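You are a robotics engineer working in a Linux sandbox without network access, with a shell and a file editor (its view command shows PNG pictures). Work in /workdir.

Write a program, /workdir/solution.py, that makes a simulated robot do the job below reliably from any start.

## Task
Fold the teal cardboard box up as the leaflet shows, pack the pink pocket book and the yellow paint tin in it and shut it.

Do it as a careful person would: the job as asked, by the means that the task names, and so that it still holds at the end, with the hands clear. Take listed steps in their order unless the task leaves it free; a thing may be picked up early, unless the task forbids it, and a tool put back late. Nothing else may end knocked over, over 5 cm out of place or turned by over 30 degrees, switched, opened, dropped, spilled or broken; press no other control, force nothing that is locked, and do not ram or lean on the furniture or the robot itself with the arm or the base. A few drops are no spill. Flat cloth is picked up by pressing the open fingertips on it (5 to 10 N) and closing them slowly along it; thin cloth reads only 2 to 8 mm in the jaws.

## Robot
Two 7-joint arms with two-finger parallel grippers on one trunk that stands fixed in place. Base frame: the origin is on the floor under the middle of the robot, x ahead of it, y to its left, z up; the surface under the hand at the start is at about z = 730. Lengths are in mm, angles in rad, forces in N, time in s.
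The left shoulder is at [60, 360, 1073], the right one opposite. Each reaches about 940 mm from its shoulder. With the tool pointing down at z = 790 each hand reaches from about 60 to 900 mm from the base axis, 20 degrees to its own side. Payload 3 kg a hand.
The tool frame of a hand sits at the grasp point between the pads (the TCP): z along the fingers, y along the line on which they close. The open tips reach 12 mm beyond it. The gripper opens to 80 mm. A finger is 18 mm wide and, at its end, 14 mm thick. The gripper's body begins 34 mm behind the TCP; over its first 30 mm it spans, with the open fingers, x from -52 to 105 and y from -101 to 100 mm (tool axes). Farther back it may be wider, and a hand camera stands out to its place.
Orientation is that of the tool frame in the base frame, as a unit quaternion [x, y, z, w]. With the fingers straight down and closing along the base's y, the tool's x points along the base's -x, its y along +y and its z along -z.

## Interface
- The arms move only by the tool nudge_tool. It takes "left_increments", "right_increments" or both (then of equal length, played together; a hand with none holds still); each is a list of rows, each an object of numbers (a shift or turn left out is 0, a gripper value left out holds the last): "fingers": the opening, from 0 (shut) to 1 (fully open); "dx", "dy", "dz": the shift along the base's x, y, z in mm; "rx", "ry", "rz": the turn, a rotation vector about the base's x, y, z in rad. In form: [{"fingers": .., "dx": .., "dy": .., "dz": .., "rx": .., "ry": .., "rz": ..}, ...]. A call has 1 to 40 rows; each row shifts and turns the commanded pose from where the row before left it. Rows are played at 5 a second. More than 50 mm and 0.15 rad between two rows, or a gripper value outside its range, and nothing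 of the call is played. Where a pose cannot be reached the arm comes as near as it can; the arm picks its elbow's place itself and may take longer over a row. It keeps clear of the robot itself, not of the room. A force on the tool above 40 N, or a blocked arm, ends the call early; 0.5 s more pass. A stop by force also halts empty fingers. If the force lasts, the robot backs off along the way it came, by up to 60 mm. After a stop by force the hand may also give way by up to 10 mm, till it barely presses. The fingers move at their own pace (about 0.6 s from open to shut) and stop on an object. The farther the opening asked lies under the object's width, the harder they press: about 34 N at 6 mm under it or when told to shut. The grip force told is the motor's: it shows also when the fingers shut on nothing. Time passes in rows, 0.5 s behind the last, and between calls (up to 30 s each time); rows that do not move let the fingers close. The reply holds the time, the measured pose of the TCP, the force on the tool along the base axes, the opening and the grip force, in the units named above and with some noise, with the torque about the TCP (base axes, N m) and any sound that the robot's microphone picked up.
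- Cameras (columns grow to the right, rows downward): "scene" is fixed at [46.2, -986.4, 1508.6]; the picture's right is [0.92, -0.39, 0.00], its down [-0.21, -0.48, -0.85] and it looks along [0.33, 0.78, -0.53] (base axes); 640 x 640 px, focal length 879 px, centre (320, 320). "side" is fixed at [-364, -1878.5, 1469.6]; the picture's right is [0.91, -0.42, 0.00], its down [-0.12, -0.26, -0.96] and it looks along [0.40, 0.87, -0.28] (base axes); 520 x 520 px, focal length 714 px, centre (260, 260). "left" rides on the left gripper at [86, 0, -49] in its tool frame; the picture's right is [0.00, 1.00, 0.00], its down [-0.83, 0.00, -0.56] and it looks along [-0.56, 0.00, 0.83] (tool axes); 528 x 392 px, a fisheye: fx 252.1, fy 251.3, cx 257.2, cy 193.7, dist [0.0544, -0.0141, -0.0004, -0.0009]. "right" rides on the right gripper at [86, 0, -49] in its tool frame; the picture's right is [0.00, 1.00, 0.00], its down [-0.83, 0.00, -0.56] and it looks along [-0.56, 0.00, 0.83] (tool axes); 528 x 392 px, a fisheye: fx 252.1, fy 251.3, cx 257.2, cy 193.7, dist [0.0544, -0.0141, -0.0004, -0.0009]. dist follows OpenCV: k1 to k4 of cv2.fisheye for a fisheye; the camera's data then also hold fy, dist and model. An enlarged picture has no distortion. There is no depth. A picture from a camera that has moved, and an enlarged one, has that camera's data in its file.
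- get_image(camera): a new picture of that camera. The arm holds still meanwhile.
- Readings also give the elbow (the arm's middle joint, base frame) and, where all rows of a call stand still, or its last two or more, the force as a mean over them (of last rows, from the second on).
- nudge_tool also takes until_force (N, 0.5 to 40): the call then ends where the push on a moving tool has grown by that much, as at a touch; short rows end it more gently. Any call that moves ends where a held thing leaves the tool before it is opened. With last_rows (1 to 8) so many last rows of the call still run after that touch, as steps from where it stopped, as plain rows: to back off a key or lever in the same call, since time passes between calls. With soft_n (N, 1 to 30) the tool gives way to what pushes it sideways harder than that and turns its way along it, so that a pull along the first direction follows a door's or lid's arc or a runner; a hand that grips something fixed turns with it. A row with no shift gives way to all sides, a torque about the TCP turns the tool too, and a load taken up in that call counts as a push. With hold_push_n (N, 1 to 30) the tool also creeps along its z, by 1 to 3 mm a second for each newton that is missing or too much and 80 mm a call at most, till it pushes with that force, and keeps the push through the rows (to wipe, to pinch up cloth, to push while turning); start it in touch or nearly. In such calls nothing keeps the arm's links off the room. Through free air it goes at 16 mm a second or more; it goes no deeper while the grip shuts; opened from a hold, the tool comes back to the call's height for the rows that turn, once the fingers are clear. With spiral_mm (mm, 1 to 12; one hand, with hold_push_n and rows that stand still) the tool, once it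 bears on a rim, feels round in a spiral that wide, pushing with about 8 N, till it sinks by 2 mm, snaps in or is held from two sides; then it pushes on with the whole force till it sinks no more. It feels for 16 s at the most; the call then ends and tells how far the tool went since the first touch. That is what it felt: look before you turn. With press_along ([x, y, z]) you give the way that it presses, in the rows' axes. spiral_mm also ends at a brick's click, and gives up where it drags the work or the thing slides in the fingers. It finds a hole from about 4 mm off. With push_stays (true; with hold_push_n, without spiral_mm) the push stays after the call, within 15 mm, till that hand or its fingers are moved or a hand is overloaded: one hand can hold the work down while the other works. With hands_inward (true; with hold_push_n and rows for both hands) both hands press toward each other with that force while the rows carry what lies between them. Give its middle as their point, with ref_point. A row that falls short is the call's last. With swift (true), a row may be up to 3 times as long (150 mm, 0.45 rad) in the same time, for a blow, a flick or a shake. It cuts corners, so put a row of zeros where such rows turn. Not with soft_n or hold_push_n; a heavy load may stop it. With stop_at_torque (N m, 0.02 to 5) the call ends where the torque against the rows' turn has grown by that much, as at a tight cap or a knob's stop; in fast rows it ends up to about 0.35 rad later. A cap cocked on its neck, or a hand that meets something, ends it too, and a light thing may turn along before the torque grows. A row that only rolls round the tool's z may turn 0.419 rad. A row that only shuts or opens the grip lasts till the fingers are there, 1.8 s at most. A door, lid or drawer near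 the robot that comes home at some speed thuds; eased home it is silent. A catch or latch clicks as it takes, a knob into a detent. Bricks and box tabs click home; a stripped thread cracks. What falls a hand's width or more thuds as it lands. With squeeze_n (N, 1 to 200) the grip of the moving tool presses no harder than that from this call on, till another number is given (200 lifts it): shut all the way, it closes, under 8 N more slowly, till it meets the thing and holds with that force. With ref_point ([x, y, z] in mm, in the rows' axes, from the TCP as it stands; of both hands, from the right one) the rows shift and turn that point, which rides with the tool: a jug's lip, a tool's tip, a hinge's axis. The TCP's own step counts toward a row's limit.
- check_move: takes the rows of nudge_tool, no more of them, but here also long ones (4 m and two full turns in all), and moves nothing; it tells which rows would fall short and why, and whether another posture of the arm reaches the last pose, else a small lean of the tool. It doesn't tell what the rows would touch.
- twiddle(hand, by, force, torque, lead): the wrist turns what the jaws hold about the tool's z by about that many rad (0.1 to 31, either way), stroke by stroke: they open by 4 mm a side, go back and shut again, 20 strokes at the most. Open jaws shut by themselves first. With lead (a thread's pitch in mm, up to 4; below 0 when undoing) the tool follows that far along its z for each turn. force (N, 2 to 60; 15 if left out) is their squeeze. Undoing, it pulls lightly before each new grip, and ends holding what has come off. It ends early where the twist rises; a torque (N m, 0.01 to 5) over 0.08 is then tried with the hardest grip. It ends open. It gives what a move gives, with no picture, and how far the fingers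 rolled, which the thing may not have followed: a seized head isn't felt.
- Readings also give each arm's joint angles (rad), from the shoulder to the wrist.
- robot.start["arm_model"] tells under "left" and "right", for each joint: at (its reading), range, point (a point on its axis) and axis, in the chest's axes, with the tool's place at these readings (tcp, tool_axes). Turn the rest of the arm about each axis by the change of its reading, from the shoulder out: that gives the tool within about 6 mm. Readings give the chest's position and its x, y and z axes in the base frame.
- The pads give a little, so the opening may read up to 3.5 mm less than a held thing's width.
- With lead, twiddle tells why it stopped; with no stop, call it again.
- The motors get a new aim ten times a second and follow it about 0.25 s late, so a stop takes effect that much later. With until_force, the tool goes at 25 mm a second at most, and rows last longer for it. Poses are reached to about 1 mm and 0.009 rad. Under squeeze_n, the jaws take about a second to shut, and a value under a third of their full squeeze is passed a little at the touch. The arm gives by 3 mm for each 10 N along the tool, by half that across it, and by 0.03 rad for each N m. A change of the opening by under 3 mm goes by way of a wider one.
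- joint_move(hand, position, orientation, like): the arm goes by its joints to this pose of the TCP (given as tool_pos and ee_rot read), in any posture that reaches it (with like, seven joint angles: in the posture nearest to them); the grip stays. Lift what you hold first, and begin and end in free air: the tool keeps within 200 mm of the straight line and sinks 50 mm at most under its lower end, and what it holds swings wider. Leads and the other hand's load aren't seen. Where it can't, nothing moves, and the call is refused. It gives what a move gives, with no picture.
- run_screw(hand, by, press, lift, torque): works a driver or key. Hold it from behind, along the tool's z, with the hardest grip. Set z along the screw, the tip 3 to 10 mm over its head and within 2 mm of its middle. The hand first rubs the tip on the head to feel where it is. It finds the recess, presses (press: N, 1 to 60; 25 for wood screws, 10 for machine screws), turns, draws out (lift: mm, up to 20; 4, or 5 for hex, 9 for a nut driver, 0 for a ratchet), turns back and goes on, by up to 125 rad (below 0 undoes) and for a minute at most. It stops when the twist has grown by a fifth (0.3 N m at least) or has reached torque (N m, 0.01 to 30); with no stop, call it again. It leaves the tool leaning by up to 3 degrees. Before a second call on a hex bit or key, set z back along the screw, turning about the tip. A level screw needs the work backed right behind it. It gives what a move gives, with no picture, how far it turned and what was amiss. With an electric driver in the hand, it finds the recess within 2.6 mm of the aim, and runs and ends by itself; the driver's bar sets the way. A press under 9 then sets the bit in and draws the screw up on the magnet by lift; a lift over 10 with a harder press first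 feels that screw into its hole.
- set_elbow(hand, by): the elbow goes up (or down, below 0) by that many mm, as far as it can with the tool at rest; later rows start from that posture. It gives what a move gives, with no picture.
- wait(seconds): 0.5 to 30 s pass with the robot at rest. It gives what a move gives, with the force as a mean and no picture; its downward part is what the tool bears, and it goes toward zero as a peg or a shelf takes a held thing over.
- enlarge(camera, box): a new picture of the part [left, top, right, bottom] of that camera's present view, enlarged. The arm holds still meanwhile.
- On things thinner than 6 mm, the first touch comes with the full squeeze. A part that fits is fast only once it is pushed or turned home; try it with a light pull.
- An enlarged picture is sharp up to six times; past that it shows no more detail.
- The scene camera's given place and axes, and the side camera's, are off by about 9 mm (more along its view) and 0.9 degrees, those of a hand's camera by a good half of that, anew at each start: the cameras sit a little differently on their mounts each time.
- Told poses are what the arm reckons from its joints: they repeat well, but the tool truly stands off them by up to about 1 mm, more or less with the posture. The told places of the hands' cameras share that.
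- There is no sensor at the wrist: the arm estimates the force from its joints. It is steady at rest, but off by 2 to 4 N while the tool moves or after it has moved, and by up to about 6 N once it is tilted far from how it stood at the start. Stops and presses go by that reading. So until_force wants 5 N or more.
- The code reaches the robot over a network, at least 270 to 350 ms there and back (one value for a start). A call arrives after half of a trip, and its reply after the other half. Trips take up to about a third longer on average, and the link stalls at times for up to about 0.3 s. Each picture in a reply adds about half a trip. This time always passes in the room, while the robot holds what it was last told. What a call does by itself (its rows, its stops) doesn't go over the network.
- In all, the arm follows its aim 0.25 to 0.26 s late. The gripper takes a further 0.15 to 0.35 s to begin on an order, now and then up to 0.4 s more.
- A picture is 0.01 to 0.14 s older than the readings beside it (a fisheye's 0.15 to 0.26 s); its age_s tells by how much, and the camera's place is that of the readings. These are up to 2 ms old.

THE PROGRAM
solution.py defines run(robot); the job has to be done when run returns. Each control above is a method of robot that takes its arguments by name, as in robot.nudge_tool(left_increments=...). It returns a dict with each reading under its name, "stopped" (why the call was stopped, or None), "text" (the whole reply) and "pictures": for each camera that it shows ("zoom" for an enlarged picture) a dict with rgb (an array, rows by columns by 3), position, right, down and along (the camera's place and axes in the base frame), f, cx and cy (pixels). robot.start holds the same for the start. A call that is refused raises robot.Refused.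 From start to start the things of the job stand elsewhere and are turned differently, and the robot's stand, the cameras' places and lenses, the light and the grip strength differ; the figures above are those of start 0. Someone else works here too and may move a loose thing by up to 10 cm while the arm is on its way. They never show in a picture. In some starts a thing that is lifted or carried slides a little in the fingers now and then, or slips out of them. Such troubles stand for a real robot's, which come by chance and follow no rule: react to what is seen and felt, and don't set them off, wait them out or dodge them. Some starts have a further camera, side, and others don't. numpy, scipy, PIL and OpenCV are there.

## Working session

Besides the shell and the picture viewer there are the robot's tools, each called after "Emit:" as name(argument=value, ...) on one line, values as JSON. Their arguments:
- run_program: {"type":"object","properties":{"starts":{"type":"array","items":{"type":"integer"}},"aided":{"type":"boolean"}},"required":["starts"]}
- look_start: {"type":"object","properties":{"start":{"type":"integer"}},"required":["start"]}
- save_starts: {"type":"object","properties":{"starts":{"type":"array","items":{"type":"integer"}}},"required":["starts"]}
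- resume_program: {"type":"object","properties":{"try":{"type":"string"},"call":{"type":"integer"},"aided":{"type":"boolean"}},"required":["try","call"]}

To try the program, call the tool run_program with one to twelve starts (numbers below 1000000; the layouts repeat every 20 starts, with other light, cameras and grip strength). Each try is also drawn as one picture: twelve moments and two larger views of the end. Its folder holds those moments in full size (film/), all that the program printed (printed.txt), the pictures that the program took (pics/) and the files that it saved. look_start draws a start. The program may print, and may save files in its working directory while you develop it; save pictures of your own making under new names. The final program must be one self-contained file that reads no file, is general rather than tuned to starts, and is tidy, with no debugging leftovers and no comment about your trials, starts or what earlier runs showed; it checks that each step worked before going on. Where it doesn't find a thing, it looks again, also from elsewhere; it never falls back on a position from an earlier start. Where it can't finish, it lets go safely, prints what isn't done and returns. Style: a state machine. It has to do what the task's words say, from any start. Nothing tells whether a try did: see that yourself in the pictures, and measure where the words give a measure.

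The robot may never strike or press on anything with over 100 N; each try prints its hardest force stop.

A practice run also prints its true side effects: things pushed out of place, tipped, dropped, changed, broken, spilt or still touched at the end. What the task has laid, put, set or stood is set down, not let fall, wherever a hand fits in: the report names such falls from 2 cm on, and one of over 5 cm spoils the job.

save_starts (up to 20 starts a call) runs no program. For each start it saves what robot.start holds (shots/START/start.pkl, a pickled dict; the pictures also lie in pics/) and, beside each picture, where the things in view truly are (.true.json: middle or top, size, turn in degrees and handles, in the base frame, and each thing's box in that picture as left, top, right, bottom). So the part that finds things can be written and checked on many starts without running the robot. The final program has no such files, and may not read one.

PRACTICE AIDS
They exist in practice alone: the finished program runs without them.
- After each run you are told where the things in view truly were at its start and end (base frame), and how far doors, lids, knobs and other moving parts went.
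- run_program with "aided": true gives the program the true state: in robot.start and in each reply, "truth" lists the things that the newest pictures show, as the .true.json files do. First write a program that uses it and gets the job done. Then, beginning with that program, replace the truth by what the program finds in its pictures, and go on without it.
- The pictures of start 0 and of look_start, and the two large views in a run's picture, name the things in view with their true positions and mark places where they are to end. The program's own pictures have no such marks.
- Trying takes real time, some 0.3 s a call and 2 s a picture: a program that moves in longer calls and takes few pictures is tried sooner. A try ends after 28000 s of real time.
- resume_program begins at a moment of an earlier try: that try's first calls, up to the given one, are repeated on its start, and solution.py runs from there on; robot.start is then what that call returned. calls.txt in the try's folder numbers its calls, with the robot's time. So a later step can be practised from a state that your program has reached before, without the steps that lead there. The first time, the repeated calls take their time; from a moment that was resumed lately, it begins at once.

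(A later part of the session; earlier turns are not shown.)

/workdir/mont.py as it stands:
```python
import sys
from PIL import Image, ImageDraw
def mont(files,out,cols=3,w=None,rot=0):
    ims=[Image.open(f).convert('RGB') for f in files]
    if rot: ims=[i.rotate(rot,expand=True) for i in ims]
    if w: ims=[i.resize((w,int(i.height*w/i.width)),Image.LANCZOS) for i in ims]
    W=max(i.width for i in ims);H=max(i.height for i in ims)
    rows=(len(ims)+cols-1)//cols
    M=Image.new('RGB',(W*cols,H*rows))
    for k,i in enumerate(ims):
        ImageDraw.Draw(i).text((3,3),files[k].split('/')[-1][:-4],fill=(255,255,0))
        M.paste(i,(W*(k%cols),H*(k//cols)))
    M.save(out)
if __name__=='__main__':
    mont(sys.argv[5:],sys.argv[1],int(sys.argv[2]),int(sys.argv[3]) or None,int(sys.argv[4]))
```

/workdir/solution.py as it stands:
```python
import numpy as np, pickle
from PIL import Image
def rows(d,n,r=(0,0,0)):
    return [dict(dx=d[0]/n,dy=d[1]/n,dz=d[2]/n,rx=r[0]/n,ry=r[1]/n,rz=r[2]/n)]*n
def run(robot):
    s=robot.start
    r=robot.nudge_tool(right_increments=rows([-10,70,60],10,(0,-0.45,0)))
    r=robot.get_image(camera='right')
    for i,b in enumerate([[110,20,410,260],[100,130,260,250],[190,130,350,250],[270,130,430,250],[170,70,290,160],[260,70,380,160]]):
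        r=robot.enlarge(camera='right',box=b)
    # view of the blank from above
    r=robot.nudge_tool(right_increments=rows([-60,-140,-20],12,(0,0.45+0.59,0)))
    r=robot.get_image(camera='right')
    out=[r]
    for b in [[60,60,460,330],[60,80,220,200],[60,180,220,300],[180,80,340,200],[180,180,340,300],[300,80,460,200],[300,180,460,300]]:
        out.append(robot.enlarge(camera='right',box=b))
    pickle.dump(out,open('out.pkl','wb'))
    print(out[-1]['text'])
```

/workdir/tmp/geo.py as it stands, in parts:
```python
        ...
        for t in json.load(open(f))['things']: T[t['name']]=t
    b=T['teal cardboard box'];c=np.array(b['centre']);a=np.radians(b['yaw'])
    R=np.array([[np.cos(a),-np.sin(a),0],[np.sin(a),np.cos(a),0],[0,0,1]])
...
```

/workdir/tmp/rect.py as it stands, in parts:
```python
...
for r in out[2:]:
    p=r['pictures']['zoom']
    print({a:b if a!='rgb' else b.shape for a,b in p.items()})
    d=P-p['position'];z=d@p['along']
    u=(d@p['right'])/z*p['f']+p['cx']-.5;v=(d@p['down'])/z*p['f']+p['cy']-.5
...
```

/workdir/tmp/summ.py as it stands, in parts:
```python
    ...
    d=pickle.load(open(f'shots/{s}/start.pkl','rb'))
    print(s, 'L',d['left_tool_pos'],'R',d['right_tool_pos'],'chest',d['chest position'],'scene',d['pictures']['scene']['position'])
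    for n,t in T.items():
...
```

View /workdir/tmp/rect.png

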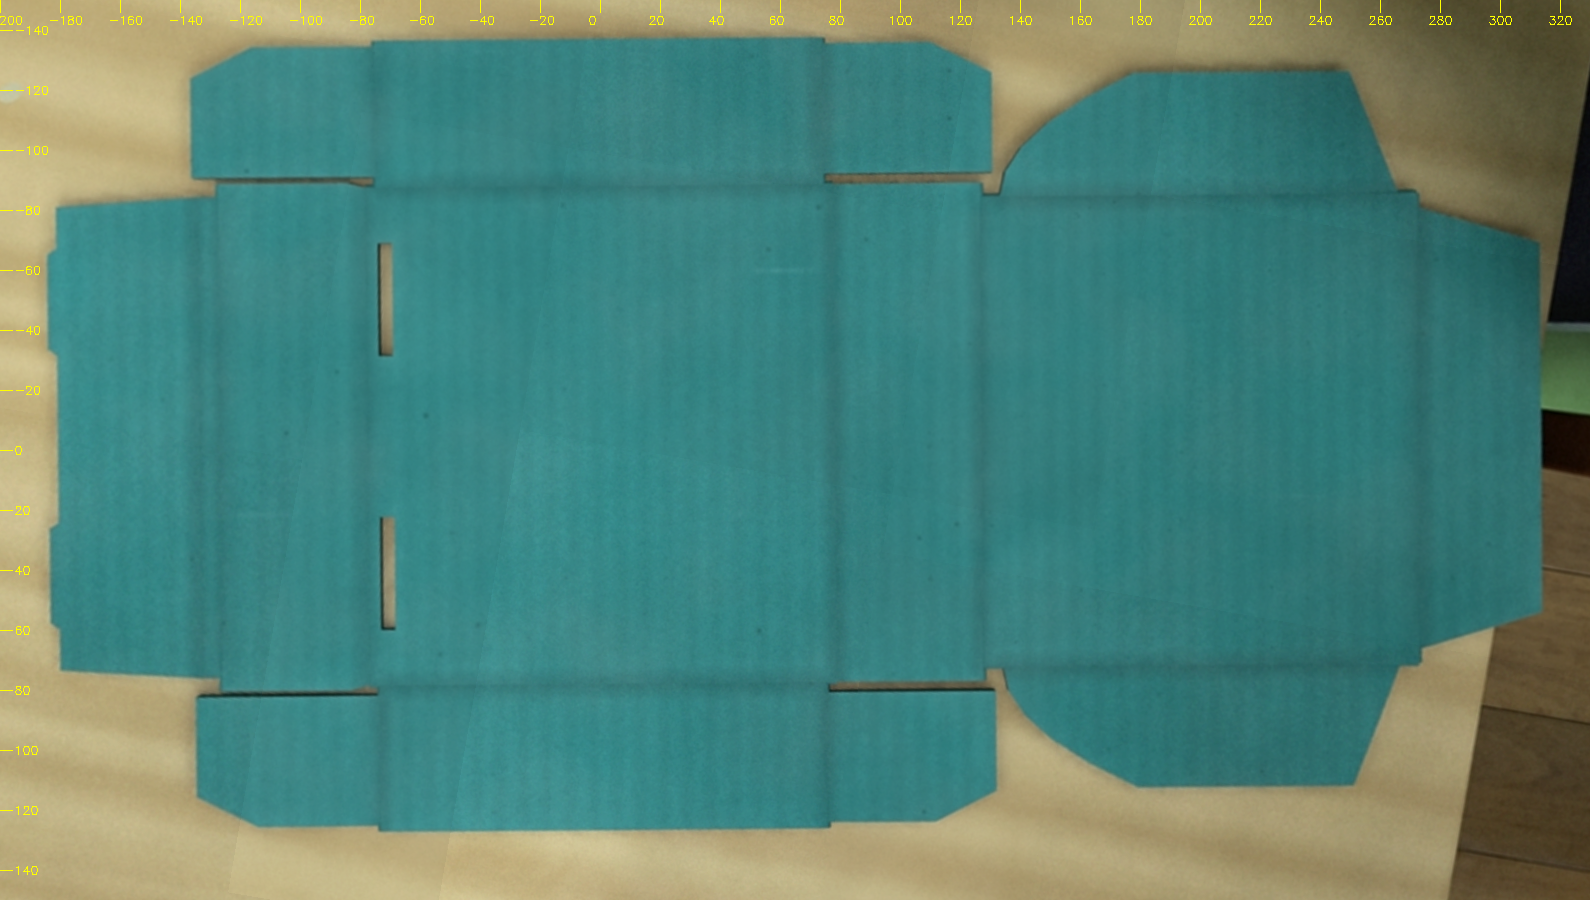

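```bash
cd /workdir && mkdir -p src && cat > src/xlib.py <<'E'
import numpy as np, pickle, time
from scipy.spatial.transform import Rotation as Rot
from PIL import Image
LOG=open('log.txt','w')
def log(*a):
    print(*a,file=LOG,flush=True)
np.set_printoptions(precision=1,suppress=True,linewidth=200)
def V(*a): return np.array(a,float)
def unit(v): v=np.array(v,float); return v/np.linalg.norm(v)
def rot(axis,deg): return Rot.from_rotvec(unit(axis)*np.radians(deg)).as_matrix()
X,Y,Z=np.eye(3)
def tool(cam_deg,pitch=0,roll=0):
    """fingers down, camera toward azimuth cam_deg; pitch>0 raises the camera; roll about camera direction"""
    x=V(np.cos(np.radians(cam_deg)),np.sin(np.radians(cam_deg)),0);z=-Z;y=np.cross(z,x)
    R=np.stack([x,y,z],1)
    return rot(x,roll)@rot(y,pitch)@R
class Rig:
    def __init__(s,robot):
        s.robot=robot;s.r=robot.start;s.T={};s.n=0
        s.cmd={h:s.meas(h) for h in('left','right')}
        s.note(s.r)
    def meas(s,h): return V(*s.r[h+'_tool_pos']),Rot.from_quat(s.r[h+'_ee_rot']).as_matrix()
    def force(s,h): return V(*s.r[h+'_force'])
    def note(s,r):
        s.r=r
        s.fresh=set()
        for t in r.get('truth',[]):
            n=t['name'].replace('teal cardboard box','').strip() or 'box'
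            s.T[n]=t;s.fresh.add(n)
    def call(s,name,**k):
        r=getattr(s.robot,name)(**k);s.n+=1;s.note(r);return r
    def angles(s):
        o=[]
        for n in sorted(s.fresh):
            t=s.T[n]
            if 'now' in t and abs(t['now'])>0.5: o.append('%s=%.0f'%(''.join(w[0] for w in n.split()),t['now']))
        b=s.T['box']
        return 'box %s y%.0f t%.0f '%(V(*b['centre']).astype(int),b['yaw'],b['tilt'])+' '.join(o)
    def show(s,tag):
        o='%d %s:'%(s.n,tag)
        for h in('left','right'):
            o+=' %s e%s F%s w%.0f'%(h[0],s.meas(h)[0]-s.cmd[h][0],s.force(h),s.r[h+'_width'])
        ex=[l for l in s.r['text'].split('\n') if not l.startswith(('left','right','clock','chest','head','stops so'))]
        log(o,'|',s.angles(),*ex)
    def play(s,paths,**kw):
        """paths: hand -> list of (p,R,width or None), one per row"""
        n=max(len(p) for p in paths.values())
        for i in range(0,n,40):
            args={}
            for h,P in paths.items():
                P=list(P)+[P[-1]]*(n-len(P));rows=[]
                p0,R0=s.cmd[h]
                for p,R,w in P[i:i+40]:
                    d=p-p0;rv=Rot.from_matrix(R@R0.T).as_rotvec()
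                    row=dict(zip(('dx','dy','dz','rx','ry','rz'),map(float,[*d,*rv])))
                    if w is not None: row['fingers']=float(np.clip(w/80,0,1))
                    rows.append(row);p0,R0=p,R
                args[h+'_increments']=rows;s.cmd[h]=(p0,R0)
            r=s.call('nudge_tool',**args,**kw)
            if r['stopped']:
                for h in paths: s.cmd[h]=s.meas(h)
                break
        return r
    def line(s,a,b,w=None,step=40,turn=.13):
        rv=Rot.from_matrix(b[1]@a[1].T).as_rotvec()
        n=max(1,int(np.ceil(max(np.linalg.norm(b[0]-a[0])/step,np.linalg.norm(rv)/turn))))
        return [(a[0]+(b[0]-a[0])*k/n,Rot.from_rotvec(rv*k/n).as_matrix()@a[1],w) for k in range(1,n+1)]
    def go(s,step=40,turn=.13,opts={},**hands):
        paths={}
        for h,W in hands.items():
            a=s.cmd[h];P=[]
            if isinstance(W,tuple): W=[W]
            for wp in W:
                b=(wp[0],wp[1] if len(wp)>1 and wp[1] is not None else a[1])
                P+=s.line(a,b,wp[2] if len(wp)>2 else None,step,turn);a=b
            paths[h]=P
        return s.play(paths,**opts)
    def boxframe(s):
        b=s.T['box'];c=V(*b['centre']);c[2]=730
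        return c,rot(Z,b['yaw'])
    def snap(s,tag,cam='scene',at=None,half=150):
        if at is None: p=s.call('get_image',camera=cam)['pictures'][cam]
        else:
            c=s.cams[cam];d=at-c['position'];z=d@c['along']
            u=d@c['right']/z*c['f']+c['cx'];v=d@c['down']/z*c['f']+c['cy'];k=half*c['f']/z
            W=c['rgb'].shape[1]
            u=np.clip(u,k,W-k);v=np.clip(v,k,W-k)
            p=s.call('enlarge',camera=cam,box=[int(u-k),int(v-k),int(u+k),int(v+k)])['pictures']['zoom']
        Image.fromarray(p['rgb']).save('s%03d_%s.png'%(s.n,tag))
        return p
E
cat > src/e1.py <<'E'
def run(robot):
    g=Rig(robot);g.cams=robot.start['pictures']
    c=g.cams['scene']
    out=[]
    p=V(430,-20,950)
    view=unit(p-c['position'])
    # tool z perpendicular to the view
    z=unit(-Z-view*(-Z@view))
    for name,x in(('a',np.cross(view,z)),('b',-view)):
        if name=='a' and x[0]>0: x=-x
        R=np.stack([x,np.cross(z,x),z],1)
        t=time.time()
        g.go(right=(p,R,0 if name=='a' else 20));g.show(name);log(time.time()-t,len(g.r.get('truth',[])))
        pic=g.snap(name,at=p-z*60,half=125);log(time.time()-t,len(g.r.get('truth',[])))
        out.append((pic,g.meas('right')))
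        pic=g.snap(name+'z',at=p-z*15,half=45)
        out.append((pic,g.meas('right')))
    pickle.dump(out,open('out.pkl','wb'))
    log(g.r['text'])
    log(robot.check_move(right_increments=[dict(dx=900)])['text'])
    log(robot.check_move(right_increments=[dict(dy=450,dx=50)]))
E
cat src/xlib.py src/e1.py > solution.py
```

```text
(no output)
```

Emit:
run_program(starts=[6], aided=true)

```text
start 6: the program crashed; ended at 3 s after 2 calls; force stops 0; side effects: none; picture: runs/004_start6/film.png
truly, at the start (base frame, mm): teal cardboard box middle [429.0, -12.0, 731.0], turned 5.0 degrees; pink pocket book middle [390.0, 406.0, 740.0], turned 140.0 degrees; teal cardboard box inside top [429.0, -11.0, 733.0], turned 5.0 degrees; yellow paint tin middle [521.0, 395.0, 739.0], turned -83.0 degrees; teal cardboard box lid flap middle [404.0, 274.0, 731.0], turned to 0.0 degrees (shut 90.0, open 0.0); box leaflet middle [724.0, 101.0, 863.0], turned -90.0 degrees; teal cardboard box right side middle [534.0, -3.0, 731.0], turned to -0.0 degrees (shut 90.0, open 0.0); teal cardboard box right back ear middle [525.0, 97.0, 731.0], turned to 0.0 degrees (shut 90.0, open 0.0); teal cardboard box right lid wing middle [506.0, 195.0, 731.0], turned to 0.0 degrees (shut 90.0, open 0.0); teal cardboard box right front ear middle [543.0, -105.0, 731.0], turned to -0.0 degrees (shut 90.0, open 0.0); teal cardboard box back wall middle [420.0, 88.0, 731.0], turned to -0.0 degrees (shut 90.0, open 0.0); teal cardboard box lid middle [412.0, 183.0, 731.0], turned to 0.0 degrees (shut 90.0, open 0.0); teal cardboard box front wall middle [438.0, -113.0, 731.0], turned to -0.0 degrees (shut 90.0, open 0.0); teal cardboard box wall top middle [440.0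, -140.0, 731.0], turned to -0.0 degrees (shut 90.0, open 0.0); teal cardboard box inner wall middle [443.0, -167.0, 731.0], turned to 0.0 degrees (shut 90.0, open 0.0); teal cardboard box left side middle [324.0, -22.0, 731.0], turned to -0.0 degrees (shut 90.0, open 0.0)
truly, at the end (base frame, mm): teal cardboard box middle [429.0, -12.0, 731.0], turned 5.0 degrees; pink pocket book middle [390.0, 406.0, 740.0], turned 140.0 degrees; teal cardboard box inside top [429.0, -11.0, 733.0], turned 5.0 degrees; yellow paint tin middle [521.0, 395.0, 739.0], turned -83.0 degrees; teal cardboard box front wall middle [438.0, -113.0, 731.0], turned to -0.0 degrees (shut 90.0, open 0.0); teal cardboard box right side middle [534.0, -3.0, 731.0], turned to -0.0 degrees (shut 90.0, open 0.0); teal cardboard box left side middle [324.0, -22.0, 731.0], turned to -0.0 degrees (shut 90.0, open 0.0); teal cardboard box back wall middle [420.0, 88.0, 731.0], turned to -0.0 degrees (shut 90.0, open 0.0); teal cardboard box wall top middle [440.0, -140.0, 731.0], turned to -0.0 degrees (shut 90.0, open 0.0); teal cardboard box right front ear middle [543.0, -105.0, 731.0], turned to -0.0 degrees (shut 90.0, open 0.0); teal cardboard box left front ear middle [333.0, -124.0, 731.0], turned to -0.0 degrees (shut 90.0, open 0.0); teal cardboard box inner wall middle [443.0, -167.0, 731.0], turned to 0.0 degrees (shut 90.0, open 0.0); teal cardboard box right back ear middle [525.0, 97.0, 731.0], turned to 0.0 degrees (shut 90.0, open 0.0); teal cardboard box left back ear middle [315.0, 78.0, 731.0], turned to 0.0 degrees (shut 90.0, open 0.0); teal cardboard box lid middle [412.0, 183.0, 731.0], turned to 0.0 degrees (shut 90.0, open 0.0); teal cardboard box lid flap middle [404.0,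 274.0, 731.0], turned to 0.0 degrees (shut 90.0, open 0.0)
truly, parts that move: teal cardboard box lid flap turns from 90 (shut) to 0 (open) degrees: 0 at the start, 0 to 0 on the way, 0 at the end; teal cardboard box right side turns from 90 (shut) to 0 (open) degrees: -0 at the start, -0 to -0 on the way, -0 at the end; teal cardboard box right back ear turns from 90 (shut) to 0 (open) degrees: 0 at the start, 0 to 0 on the way, 0 at the end; teal cardboard box right lid wing turns from 90 (shut) to 0 (open) degrees: 0 at the start, 0 to 0 on the way, 0 at the end; teal cardboard box right front ear turns from 90 (shut) to 0 (open) degrees: -0 at the start, -0 to -0 on the way, -0 at the end; teal cardboard box back wall turns from 90 (shut) to 0 (open) degrees: -0 at the start, -0 to -0 on the way, -0 at the end; teal cardboard box lid turns from 90 (shut) to 0 (open) degrees: 0 at the start, 0 to 0 on the way, 0 at the end; teal cardboard box front wall turns from 90 (shut) to 0 (open) degrees: -0 at the start, -0 to -0 on the way, -0 at the end
Traceback (most recent call last):
  File "solution.py", line 105, in run
    out.append((pic,g.meas('right')))
                    ~~~~~~^^^^^^^^^
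  File "solution.py", line 22, in meas
    def meas(s,h): return V(*s.r[h+'_tool_pos']),Rot.from_quat(s.r[h+'_ee_rot']).as_matrix()
                             ~~~^^^^^^^^^^^^^^^
KeyError: 'right_tool_pos'
```

```bash
cd /workdir && sed -i 's/^        s.r=r$/        s.r={**s.r,**r}/' src/xlib.py && cat src/xlib.py src/e1.py > solution.py
```

```text
(no output)
```

Emit:
run_program(starts=[6], aided=true)

```text
start 6: the program ran to its end; ended at 10 s after 8 calls; force stops 0; side effects: none; picture: runs/005_start6/film.png
truly, at the start (base frame, mm): teal cardboard box middle [429.0, -12.0, 731.0], turned 5.0 degrees; pink pocket book middle [390.0, 406.0, 740.0], turned 140.0 degrees; teal cardboard box inside top [429.0, -11.0, 733.0], turned 5.0 degrees; yellow paint tin middle [521.0, 395.0, 739.0], turned -83.0 degrees; teal cardboard box lid flap middle [404.0, 274.0, 731.0], turned to 0.0 degrees (shut 90.0, open 0.0); box leaflet middle [724.0, 101.0, 863.0], turned -90.0 degrees; teal cardboard box right side middle [534.0, -3.0, 731.0], turned to -0.0 degrees (shut 90.0, open 0.0); teal cardboard box right back ear middle [525.0, 97.0, 731.0], turned to 0.0 degrees (shut 90.0, open 0.0); teal cardboard box right lid wing middle [506.0, 195.0, 731.0], turned to 0.0 degrees (shut 90.0, open 0.0); teal cardboard box right front ear middle [543.0, -105.0, 731.0], turned to -0.0 degrees (shut 90.0, open 0.0); teal cardboard box back wall middle [420.0, 88.0, 731.0], turned to -0.0 degrees (shut 90.0, open 0.0); teal cardboard box lid middle [412.0, 183.0, 731.0], turned to 0.0 degrees (shut 90.0, open 0.0); teal cardboard box front wall middle [438.0, -113.0, 731.0], turned to -0.0 degrees (shut 90.0, open 0.0); teal cardboard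 box wall top middle [440.0, -140.0, 731.0], turned to -0.0 degrees (shut 90.0, open 0.0); teal cardboard box inner wall middle [443.0, -167.0, 731.0], turned to 0.0 degrees (shut 90.0, open 0.0); teal cardboard box left side middle [324.0, -22.0, 731.0], turned to -0.0 degrees (shut 90.0, open 0.0)
truly, at the end (base frame, mm): teal cardboard box middle [429.0, -12.0, 731.0], turned 5.0 degrees; pink pocket book middle [390.0, 406.0, 740.0], turned 140.0 degrees; teal cardboard box inside top [429.0, -11.0, 733.0], turned 5.0 degrees; yellow paint tin middle [521.0, 395.0, 739.0], turned -83.0 degrees; teal cardboard box front wall middle [438.0, -113.0, 731.0], turned to -0.0 degrees (shut 90.0, open 0.0); teal cardboard box right side middle [534.0, -3.0, 731.0], turned to -0.0 degrees (shut 90.0, open 0.0); teal cardboard box left side middle [324.0, -22.0, 731.0], turned to -0.0 degrees (shut 90.0, open 0.0); teal cardboard box back wall middle [420.0, 88.0, 731.0], turned to -0.0 degrees (shut 90.0, open 0.0); teal cardboard box wall top middle [440.0, -140.0, 731.0], turned to -0.0 degrees (shut 90.0, open 0.0); teal cardboard box right front ear middle [543.0, -105.0, 731.0], turned to -0.0 degrees (shut 90.0, open 0.0); teal cardboard box left front ear middle [333.0, -124.0, 731.0], turned to -0.0 degrees (shut 90.0, open 0.0); teal cardboard box inner wall middle [443.0, -167.0, 731.0], turned to 0.0 degrees (shut 90.0, open 0.0); teal cardboard box right back ear middle [525.0, 97.0, 731.0], turned to 0.0 degrees (shut 90.0, open 0.0); teal cardboard box left back ear middle [315.0, 78.0, 731.0], turned to 0.0 degrees (shut 90.0, open 0.0); teal cardboard box lid middle [412.0, 183.0, 731.0], turned to 0.0 degrees (shut 90.0, open 0.0); teal cardboard box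 lid flap middle [404.0, 274.0, 731.0], turned to 0.0 degrees (shut 90.0, open 0.0)
truly, parts that move: teal cardboard box lid flap turns from 90 (shut) to 0 (open) degrees: 0 at the start, 0 to 0 on the way, 0 at the end; teal cardboard box right side turns from 90 (shut) to 0 (open) degrees: -0 at the start, -0 to -0 on the way, -0 at the end; teal cardboard box right back ear turns from 90 (shut) to 0 (open) degrees: 0 at the start, 0 to 0 on the way, 0 at the end; teal cardboard box right lid wing turns from 90 (shut) to 0 (open) degrees: 0 at the start, 0 to 0 on the way, 0 at the end; teal cardboard box right front ear turns from 90 (shut) to 0 (open) degrees: -0 at the start, -0 to -0 on the way, -0 at the end; teal cardboard box back wall turns from 90 (shut) to 0 (open) degrees: -0 at the start, -0 to -0 on the way, -0 at the end; teal cardboard box lid turns from 90 (shut) to 0 (open) degrees: 0 at the start, 0 to 0 on the way, 0 at the end; teal cardboard box front wall turns from 90 (shut) to 0 (open) degrees: -0 at the start, -0 to -0 on the way, -0 at the end
```

```bash
cd /workdir && D=$(ls -d runs/* | tail -1); cut -c1-600 $D/log.txt; cat > tmp/sil.py <<E
import pickle,numpy as np,cv2
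out=pickle.load(open('$D/out.pkl','rb'))
ims=[]
for i,(p,(t,R)) in enumerate(out):
    half,zc,st=(125,-60,20) if i%2==0 else (45,-15,10)
    k=700/2/half
    a=np.arange(700)/k-half
    A,B=np.meshgrid(a,a+zc)
    P=t+A[...,None]*R[:,i//2]+B[...,None]*R[:,2]
    d=P-p['position'];z=d@p['along']
    u=(d@p['right'])/z*p['f']+p['cx']-.5;v=(d@p['down'])/z*p['f']+p['cy']-.5
    im=cv2.remap(p['rgb'],u.astype('f4'),v.astype('f4'),cv2.INTER_CUBIC)
    im=(255*(im/255.)**.6).astype('u1')
    for q in range(-200,200,st):
        x=int((q+half)*k);y=int((q-zc+half)*k)
        cv2.line(im,(x,0),(x,10),(255,255,0));cv2.putText(im,str(q),(x-12,22),0,.4,(255,255,0))
        cv2.line(im,(0,y),(10,y),(255,255,0));cv2.putText(im,str(q),(12,y+4),0,.4,(255,255,0))
        for q2 in range(-200,200,st): cv2.circle(im,(x,int((q2-zc+half)*k)),1,(255,0,0),-1)
    ims.append(im)
cv2.imwrite('tmp/a.png',np.vstack([np.hstack(ims[:2]),np.hstack(ims[2:])])[...,::-1])
E
python3 tmp/sil.py
```

```text
1 a: l e[ 0.  -0.1  0. ] F[ 0.9  0.5 -1.5] w80 r e[-0.1 -0.4  0.4] F[ 1.6 -0.5  0.1] w0 | box [429 -12 731] y5 t0 
1.3460991382598877 16
2.6398701667785645 16
4 b: l e[ 0.1  0.  -0.1] F[-0.7  0.4 -1.1] w80 r e[0.8 0.6 0.6] F[ 0.5 -0.1  1.6] w20 | box [429 -12 731] y5 t0 
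2.1878418922424316 16
3.620020866394043 16
6.96 times; it has an f, cx and cy of its own
right hand would fall short: row 1 (row 1: the arm is stretched; short by 673.0 mm and 0.0 rad; no clear posture reaches the last pose from here)
{'stopped': None, 'text': 'right hand would fall short: row 1 (row 1: the arm would meet the other arm; short by 286.0 mm and 0.0 rad; no clear posture reaches the last pose from here)', 'right hand would fall short': 'row 1 (row 1: the arm would meet the other arm; short by 286.0 mm and 0.0 rad; no clear posture reaches the last pose from here)', 'truth': [{'name': 'teal cardboard box', 'centre': [429.0, -12.0, 731.0], 'size': [163.0, 153.0, 3.0], 'yaw': 5.0, 'tilt': 0, 'foot_top_z': [730.0, 733.0]}, {'name': 'pink pocket book', 'centre': [390.0, 406.0, 740.0], 'size': [110.0, 54.0, 21.0], 'y
```

View /workdir/tmp/a.png

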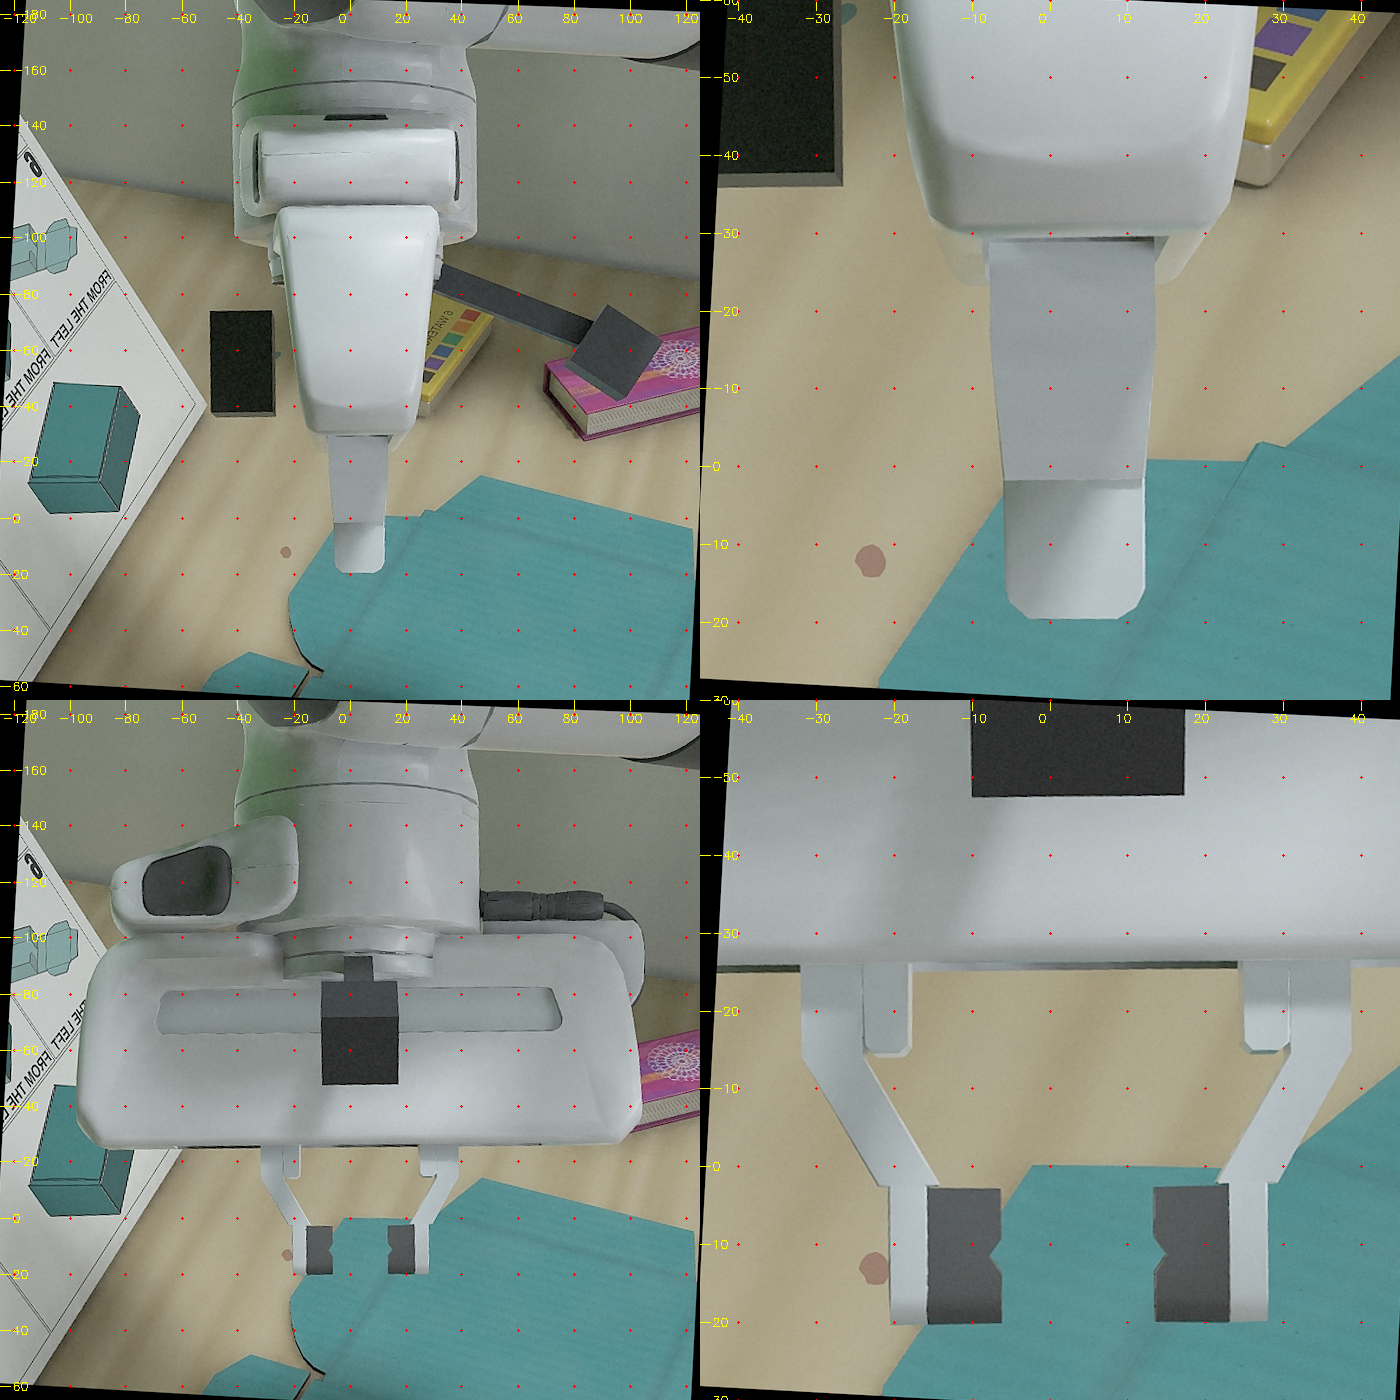

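```bash
cd /workdir && cat >> src/xlib.py <<'E'
class Frame:
    def __init__(s,c,R): s.c,s.R=c,R
    def pt(s,*p): return s.c+s.R@V(*p)
    def pose(s,p,R,w=None,ref=(0,0,12)):
        Rw=s.R@R
        return (s.c+s.R@V(*p)-Rw@V(*ref),Rw,w)
def cs(d): return np.cos(np.radians(d))
def sn(d): return np.sin(np.radians(d))
E
cat > src/e2.py <<'E'
def run(robot):
    g=Rig(robot);g.cams=robot.start['pictures']
    B=Frame(*g.boxframe())
    RL=tool(90,20);RR=tool(-90,0)
    # RR: tool y = z cross x = (-Z)x(-Y) = -X
    ref=(0,-14.4,12)
    g.go(right=B.pose((-140,-45,150),RR,0,ref));g.show('r over')
    g.go(left=B.pose((45,55,150),RL,0),right=B.pose((-140,-45,10),RR,0,ref));g.show('over')
    g.go(left=B.pose((45,55,15),RL,0));g.show('near')
    for z in(7,6,5,4,3,2,1):
        g.go(left=B.pose((45,55,z),RL,0),right=B.pose((-140,-45,z-4),RR,0,ref));g.show('z%d'%z)
    g.go(right=B.pose((-134,-45,.8),RR,0,ref));g.show('up')
    for x in(-131,-130,-129,-128):
        g.go(right=B.pose((x,-45,.8),RR,0,ref));g.show('x%d'%x)
    g.snap('touch',at=B.pt(-40,0,20))
    def arc(a,r): return B.pose((-81.5-r*cs(a),-45,.8+r*sn(a)),RR,0,ref)
    for a in(10,20,30,45,60):
        g.go(right=[arc(a-5,46.5),arc(a,46.5)]);g.show('a%d'%a)
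    g.snap('60',at=B.pt(-40,0,20))
    for x,z in((-140,45),(-140,10),(-115,15),(-83,35),(-140,35),(-140,20),(-100,25),(-66,30),(-130,30),(-90,30),(-50,30),(-130,30),(-90,30),(-50,30),(-45,15),(-45,30),(-130,35)):
        g.go(right=B.pose((x,-45,z),RR,0,ref),step=10);g.show('p%d %d'%(x,z))
    for k in(1,3,10,30):
        g.call('wait',seconds=k);g.show('wait')
    g.snap('end',at=B.pt(-40,0,20))
E
cat src/xlib.py src/e2.py > solution.py
cat > last.sh <<'E'
#!/bin/bash
# shows the log of the newest run and builds a montage of its snaps
cd /workdir; D=$(ls -d runs/* | tail -1); echo $D; cut -c1-${W:-230} $D/log.txt | tr -s ' '
ls $D/s[0-9]*.png >/dev/null 2>&1 && python3 mont.py tmp/a.png ${1:-3} ${2:-450} 0 $D/s[0-9]*.png
E
chmod +x last.sh
```

```text
(no output)
```

Emit:
run_program(starts=[6], aided=true)

```text
start 6: the program ran to its end; ended at 107 s after 44 calls; force stops 0; side effects: bx is still touched; picture: runs/006_start6/film.png
truly, at the start (base frame, mm): teal cardboard box middle [429.0, -12.0, 731.0], turned 5.0 degrees; pink pocket book middle [390.0, 406.0, 740.0], turned 140.0 degrees; teal cardboard box inside top [429.0, -11.0, 733.0], turned 5.0 degrees; yellow paint tin middle [521.0, 395.0, 739.0], turned -83.0 degrees; teal cardboard box lid flap middle [404.0, 274.0, 731.0], turned to 0.0 degrees (shut 90.0, open 0.0); box leaflet middle [724.0, 101.0, 863.0], turned -90.0 degrees; teal cardboard box right side middle [534.0, -3.0, 731.0], turned to -0.0 degrees (shut 90.0, open 0.0); teal cardboard box right back ear middle [525.0, 97.0, 731.0], turned to 0.0 degrees (shut 90.0, open 0.0); teal cardboard box right lid wing middle [506.0, 195.0, 731.0], turned to 0.0 degrees (shut 90.0, open 0.0); teal cardboard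 box right front ear middle [543.0, -105.0, 731.0], turned to -0.0 degrees (shut 90.0, open 0.0); teal cardboard box back wall middle [420.0, 88.0, 731.0], turned to -0.0 degrees (shut 90.0, open 0.0); teal cardboard box lid middle [412.0, 183.0, 731.0], turned to 0.0 degrees (shut 90.0, open 0.0); teal cardboard box front wall middle [438.0, -113.0, 731.0], turned to -0.0 degrees (shut 90.0, open 0.0); teal cardboard box wall top middle [440.0, -140.0, 731.0], turned to -0.0 degrees (shut 90.0, open 0.0); teal cardboard box inner wall middle [443.0, -167.0, 731.0], turned to 0.0 degrees (shut 90.0, open 0.0); teal cardboard box left side middle [324.0, -22.0, 731.0], turned to -0.0 degrees (shut 90.0, open 0.0)
truly, at the end (base frame, mm): teal cardboard box middle [430.0, -14.0, 731.0], turned 5.0 degrees; pink pocket book middle [390.0, 406.0, 740.0], turned 140.0 degrees; teal cardboard box inside top [430.0, -12.0, 733.0], turned 5.0 degrees; yellow paint tin middle [521.0, 395.0, 739.0], turned -83.0 degrees; teal cardboard box back wall middle [421.0, 87.0, 731.0], turned to 0.1 degrees (shut 90.0, open 0.0); teal cardboard box right back ear middle [526.0, 96.0, 732.0], turned to 0.1 degrees (shut 90.0, open 0.0); teal cardboard box right side middle [535.0, -4.0, 732.0], turned to 0.1 degrees (shut 90.0, open 0.0); teal cardboard box left side middle [325.0, -23.0, 732.0], turned to 0.9 degrees (shut 90.0, open 0.0); teal cardboard box left front ear middle [334.0, -125.0, 732.0], turned to -0.0 degrees (shut 90.0, open 0.0); teal cardboard box lid middle [413.0, 182.0, 732.0], turned to -0.1 degrees (shut 90.0, open 0.0); teal cardboard box right lid wing middle [507.0, 193.0, 732.0], turned to 0.0 degrees (shut 90.0, open 0.0); teal cardboard box left back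 ear middle [316.0, 77.0, 732.0], turned to 0.0 degrees (shut 90.0, open 0.0); teal cardboard box front wall middle [439.0, -114.0, 732.0], turned to -0.0 degrees (shut 90.0, open 0.0); teal cardboard box right front ear middle [544.0, -106.0, 732.0], turned to -0.0 degrees (shut 90.0, open 0.0); teal cardboard box wall top middle [442.0, -141.0, 732.0], turned to -0.0 degrees (shut 90.0, open 0.0); teal cardboard box left lid wing middle [318.0, 176.0, 732.0], turned to -0.0 degrees (shut 90.0, open 0.0)
truly, parts that move: teal cardboard box lid flap turns from 90 (shut) to 0 (open) degrees: 0 at the start, 0 to 0 on the way, 0 at the end; teal cardboard box right side turns from 90 (shut) to 0 (open) degrees: -0 at the start, -0 to 0.1 on the way, 0.1 at the end; teal cardboard box right back ear turns from 90 (shut) to 0 (open) degrees: 0 at the start, 0 to 0.1 on the way, 0.1 at the end; teal cardboard box right lid wing turns from 90 (shut) to 0 (open) degrees: 0 at the start, 0 to 0 on the way, 0 at the end; teal cardboard box right front ear turns from 90 (shut) to 0 (open) degrees: -0 at the start, -0 to -0 on the way, -0 at the end; teal cardboard box back wall turns from 90 (shut) to 0 (open) degrees: -0 at the start, -0 to 0.1 on the way, 0.1 at the end; teal cardboard box lid turns from 90 (shut) to 0 (open) degrees: 0 at the start, -0.1 to 0 on the way, -0.1 at the end; teal cardboard box front wall turns from 90 (shut) to 0 (open) degrees: -0 at the start, -0 to -0 on the way, -0 at the end
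```

```bash
/workdir/last.sh
```

```text
runs/006_start6
1 r over: l e[0. 0. 0.] F[-0.8 1.6 -1.1] w80 r e[ 0.7 -0.8 0.2] F[ 1.9 -1.1 -0.1] w0 | box [429 -12 731] y5 t0 
2 over: l e[ 0.1 -0.6 -0.6] F[-1.5 1. -1.8] w0 r e[ 0.3 -0.8 0.2] F[0.3 0.9 1. ] w0 | box [429 -12 731] y5 t0 
3 near: l e[-0.9 0.1 -0.8] F[-0.8 1. 0.8] w0 r e[ 0.4 -0.5 0.2] F[0.1 0.6 0.9] w0 | box [429 -12 731] y5 t0 
4 z7: l e[-0.5 0.2 0.1] F[-0.3 1.4 -1.4] w0 r e[ 0.5 -0.5 0.2] F[0.7 0.3 1.4] w0 | box [429 -12 731] y5 t0 
5 z6: l e[-0.5 0.2 0.4] F[-0.6 2.3 -0.1] w0 r e[ 0.6 -0.6 0.2] F[1. 0.5 0.7] w0 | box [429 -12 731] y5 t0 
6 z5: l e[-0.5 0.2 1.3] F[-1.5 3.4 4.2] w0 r e[ 0.5 -0.4 0.3] F[1.4 0.6 0.8] w0 | box [429 -12 731] y5 t0 
7 z4: l e[-0.5 0.2 2.2] F[-2.2 3.9 7.2] w0 r e[ 0.4 -0.3 0.9] F[ 1.4 -0.1 3.5] w0 | box [429 -12 731] y5 t0 
8 z3: l e[-0.5 0.1 3.2] F[-3.4 4.5 9.6] w0 r e[ 0.4 -0.3 1.9] F[ 1.4 -1.1 6.8] w0 | box [429 -12 731] y5 t0 
9 z2: l e[-0.5 0.1 4.1] F[-3.5 5.2 12.8] w0 r e[ 0.4 -0.3 2.9] F[ 1.1 -2. 9.8] w0 | box [429 -12 731] y5 t0 
10 z1: l e[-0.4 -0. 5.1] F[-3.9 6.2 15.2] w0 r e[ 0.4 -0.3 3.9] F[ 1. -2.6 12.4] w0 | box [429 -12 731] y5 t0 
11 up: l e[-0.4 -0. 5.1] F[-3.6 5.7 14.8] w0 r e[ 1.1 -0.4 0.1] F[0.4 0.8 0.2] w0 | box [429 -12 731] y5 t0 
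12 x-131: l e[-0.3 -0.1 5.1] F[-3.8 5.9 15.4] w0 r e[ 0.1 -0.3 0.2] F[0.4 0.3 0.1] w0 | box [429 -13 731] y5 t0 
13 x-130: l e[-0.2 -0.2 5.1] F[-3.8 5.9 15.3] w0 r e[-0.1 -0.6 0.4] F[0.2 0.6 0.4] w0 | box [429 -13 731] y5 t0 
14 x-129: l e[-0.2 -0.2 5.1] F[-3.5 5.8 14.9] w0 r e[0.2 0.3 0.8] F[0.1 0.4 0.1] w0 | box [429 -13 731] y5 t0 
15 x-128: l e[-0.2 -0.3 5.1] F[-3.8 5.1 14.6] w0 r e[ 0.1 -0.5 0.1] F[-0.8 0.2 0.5] w0 | box [429 -13 731] y5 t0 
17 a10: l e[ 0. -0.6 5.1] F[-3.3 4.3 14.4] w0 r e[ 0.6 -0.6 -0.2] F[-0.3 -0.2 -0.9] w0 | box [430 -13 731] y5 t0 ls=1
18 a20: l e[ 0. -0.6 5.1] F[-3.8 4. 14.4] w0 r e[ 0.9 -0.4 0.4] F[-0.8 -1. -0.5] w0 | box [430 -13 731] y5 t0 ls=1
19 a30: l e[ 0. -0.6 5.1] F[-3.8 3.9 14.3] w0 r e[ 0.2 -0.2 -0.2] F[-1.1 -0.7 -0.3] w0 | box [430 -13 731] y5 t0 ls=1
20 a45: l e[ 0. -0.6 5.1] F[-4.1 4. 14.8] w0 r e[ 0.3 -0. -0.1] F[-0.6 -0.4 -0.9] w0 | box [430 -13 731] y5 t0 ls=1
21 a60: l e[ 0.1 -0.6 5.1] F[-4. 4.6 15.3] w0 r e[-0.1 -0.1 0.3] F[-0.7 -0.7 -0.8] w0 | box [430 -13 731] y5 t0 ls=1
23 p-140 45: l e[ 0.1 -0.7 5.1] F[-3.2 3.8 14. ] w0 r e[ 0.3 -0.6 0.8] F[ 1.1 -0.2 -0.1] w0 | box [430 -13 731] y5 t0 ls=1
24 p-140 10: l e[ 0.1 -0.7 5.1] F[-3.7 4. 14.9] w0 r e[ 0.4 -0.8 0.4] F[1.6 0.7 0.1] w0 | box [430 -13 731] y5 t0 ls=1
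25 p-115 15: l e[ 0.1 -0.7 5.1] F[-3.5 4.6 15.8] w0 r e[-0.2 -0.3 -0.2] F[ 0. 0.8 -0.2] w0 | box [430 -13 731] y5 t0 ls=1
26 p-83 35: l e[ 0.1 -0.7 5.1] F[-2.9 4.5 14.6] w0 r e[-14. -1.9 -8.6] F[-0.8 0. 0. ] w0 | box [430 -13 731] y5 t0 ls=1
27 p-140 35: l e[ 0.2 -0.8 5.1] F[-2. 3.8 13.4] w0 r e[-13.6 -1.7 -8.7] F[ 0.7 0.6 -0.5] w0 | box [430 -13 731] y5 t0 ls=1
28 p-140 20: l e[ 0.2 -0.8 5.1] F[-2.8 3.3 15. ] w0 r e[-13.5 -2.1 -8.7] F[ 0.5 0.9 -0.2] w0 | box [430 -13 731] y5 t0 ls=1
29 p-100 25: l e[ 0.2 -0.8 5.1] F[-2.4 4.6 14.7] w0 r e[-14. -2.1 -8.6] F[ 1.1 0.1 -0.4] w0 | box [430 -13 731] y5 t0 ls=1
30 p-66 30: l e[ 0.2 -0.8 5.1] F[-2.4 4.9 14.4] w0 r e[-30.8 -3.3 -10.9] F[-0.1 0.2 0.1] w0 | box [430 -13 731] y5 t0 ls=1
31 p-130 30: l e[ 0.2 -0.9 5.1] F[-2.8 4.8 13.7] w0 r e[-30.6 -3.1 -11.7] F[1.7 0.1 0.1] w0 | box [430 -13 731] y5 t0 ls=1
32 p-90 30: l e[ 0.2 -0.9 5.1] F[-3.5 4.3 14. ] w0 r e[-30.6 -3.6 -11.4] F[-0.9 -0.7 0.3] w0 | box [430 -13 731] y5 t0 ls=1
33 p-50 30: l e[ 0.3 -0.9 5.1] F[-3.2 4.4 13.8] w0 r e[-46.7 -5.3 -11.3] F[-0.2 -0.1 0. ] w0 | box [430 -13 731] y5 t0 ls=1
34 p-130 30: l e[ 0.3 -0.9 5.1] F[-3. 3.8 13. ] w0 r e[-46.4 -5. -10.9] F[ 2.1 0.1 -0.7] w0 | box [430 -13 731] y5 t0 ls=1
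35 p-90 30: l e[ 0.3 -1. 5.1] F[-3. 3.9 14.3] w0 r e[-46.6 -4.7 -11.3] F[-0.6 -0.6 -0.5] w0 | box [430 -13 731] y5 t0 ls=1
36 p-50 30: l e[ 0.3 -1. 5.1] F[-3.3 3.5 14.3] w0 r e[-46.1 -5. -11. ] F[ 0.4 0. -0.4] w0 | box [430 -13 731] y5 t0 ls=1
37 p-45 15: l e[ 0.3 -1. 5.1] F[-2.6 2.6 14. ] w0 r e[-49.7 -5.9 0.5] F[ 0.7 0.4 -0.1] w0 | box [430 -13 731] y5 t0 ls=1
38 p-45 30: l e[ 0.3 -1. 5.1] F[-3.2 2.4 13.9] w0 r e[-50.2 -5.7 -7.8] F[-0.3 1.2 -0.8] w0 | box [430 -13 731] y5 t0 ls=1
39 p-130 35: l e[ 0.4 -1. 5.1] F[-2. 2.6 13.4] w0 r e[-49.9 -5.6 -7. ] F[-0.1 0. 0.5] w0 | box [430 -13 731] y5 t0 ls=1
40 wait: l e[ 0.4 -1. 5.1] F[-2.3 2.3 13.8] w0 r e[-49.9 -5.6 -7.1] F[-0.2 0. 0.1] w0 | box [430 -13 731] y5 t0 ls=1
41 wait: l e[ 0.4 -1.1 5.1] F[-2.4 2.5 14. ] w0 r e[-49.9 -5.6 -7.1] F[0. 0. 0.4] w0 | box [430 -13 731] y5 t0 ls=1
42 wait: l e[ 0.6 -1.2 5.1] F[-2.6 2.1 13.9] w0 r e[-49.9 -5.6 -7.1] F[-0.2 -0.3 0. ] w0 | box [430 -14 731] y5 t0 ls=1
43 wait: l e[ 0.7 -1.4 5.1] F[-2.2 1.4 13.7] w0 r e[-49.9 -5.6 -7.1] F[0.6 0.4 0.2] w0 | box [430 -14 731] y5 t0 ls=1
```

View /workdir/tmp/a.png

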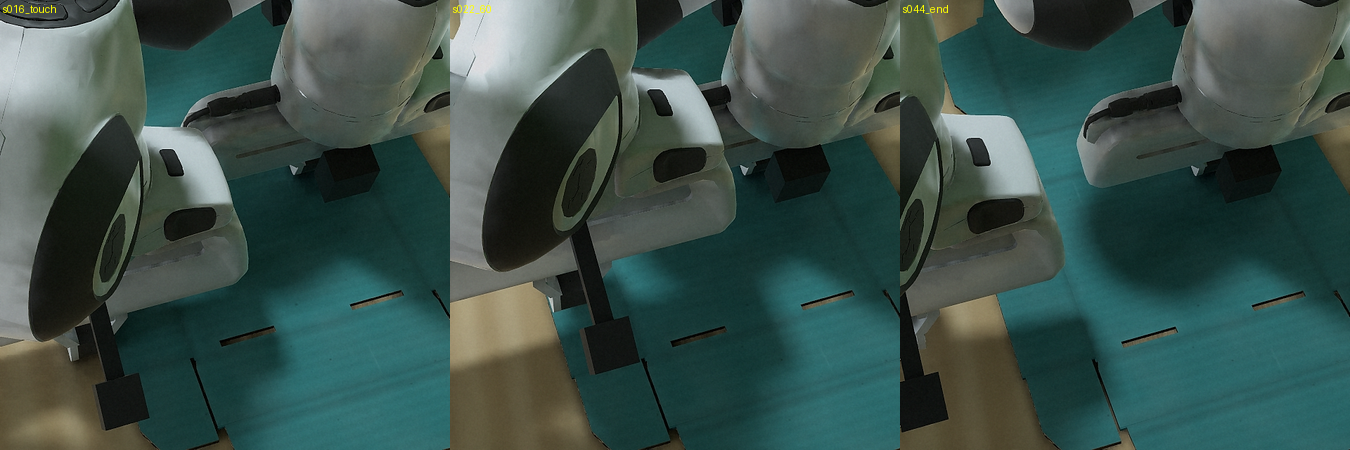

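```bash
cd /workdir && python3 - <<'E'
s=open('src/xlib.py').read()
s=s.replace("""ex=[l for l in s.r['text'].split('\\n') if not l.startswith(('left','right','clock','chest','head','stops so'))]""","""ex=[l for l in s.r['text'].split('\\n') if not l.startswith(('left_','right_','left joints','right joints','clock','chest','head','stops so'))]""")
s=s.replace("def show(s,tag):","def show(s,tag,hands=('left','right')):").replace("""        for h in('left','right'):
            o+=""","""        for h in hands:
            o+=""").replace("w%.0f","w%.1f")
s=s.replace("""            if r['stopped']:
""","""            if r['stopped'] or 'short' in r['text']:
""")
open('src/xlib.py','w').write(s)
E
cat > src/e2.py <<'E'
def run(robot):
    g=Rig(robot);g.cams=robot.start['pictures']
    B=Frame(*g.boxframe());H=('right',)
    # clearance probes
    for nm,a,b in(('vert',tool(90),tool(-90)),('p30',tool(90,30),tool(-90,30)),('p50',tool(90,50),tool(-90,50)),('end',tool(180),tool(180))):
        g.go(right=(V(420,-150,900),b,0),left=(V(420,150,900),a,0));g.show(nm)
        log(robot.check_move(left_increments=[dict(dy=-300)])['text'])
    g.go(left=(V(420,400,980),tool(180),80))
    RR=tool(-90,0)
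    def P(x,z,phi,w,cmdw):
        return B.pose((x,0,z),rot(Y,phi)@RR,cmdw,(0,-w/2-14.4,12))
    x0=-129.5+70+14.4
    g.go(right=[P(x0,100,-1.5,76,76),P(x0,8,-1.5,76,76)]);g.show('over',H)
    g.go(right=P(x0,0,-1.5,76,76),step=3);g.show('press',H)
    g.go(right=[P(x0,0,-1.5,73,0),P(x0,0,-1.5,70,0)]+[P(x0,0,-1.5,70,0)]*5,opts=dict(squeeze_n=5));g.show('pinch',H)
    g.snap('pinch',cam='right')
    for phi in(3,8,14,20,26,32):
        D=x0+81.5;w=D*cs(phi)+np.sqrt(48**2-(D*sn(phi))**2)-14.4
        g.go(right=P(x0,0,phi,w,0),turn=.05);g.show('phi%d w%.1f'%(phi,w),H)
    g.snap('rolled',at=B.pt(-60,0,20),half=110)
    g.go(right=[P(x0,0,32,w+6,w+6),P(x0,0,32,80,80)]);g.show('open',H)
    g.go(right=P(x0,70,0,80,80));g.show('up',H)
    for k in(3,30):
        g.call('wait',seconds=k);g.show('wait',H)
    g.snap('end',at=B.pt(-60,0,20),half=110)
E
cat src/xlib.py src/e2.py > solution.py
```

```text
(no output)
```

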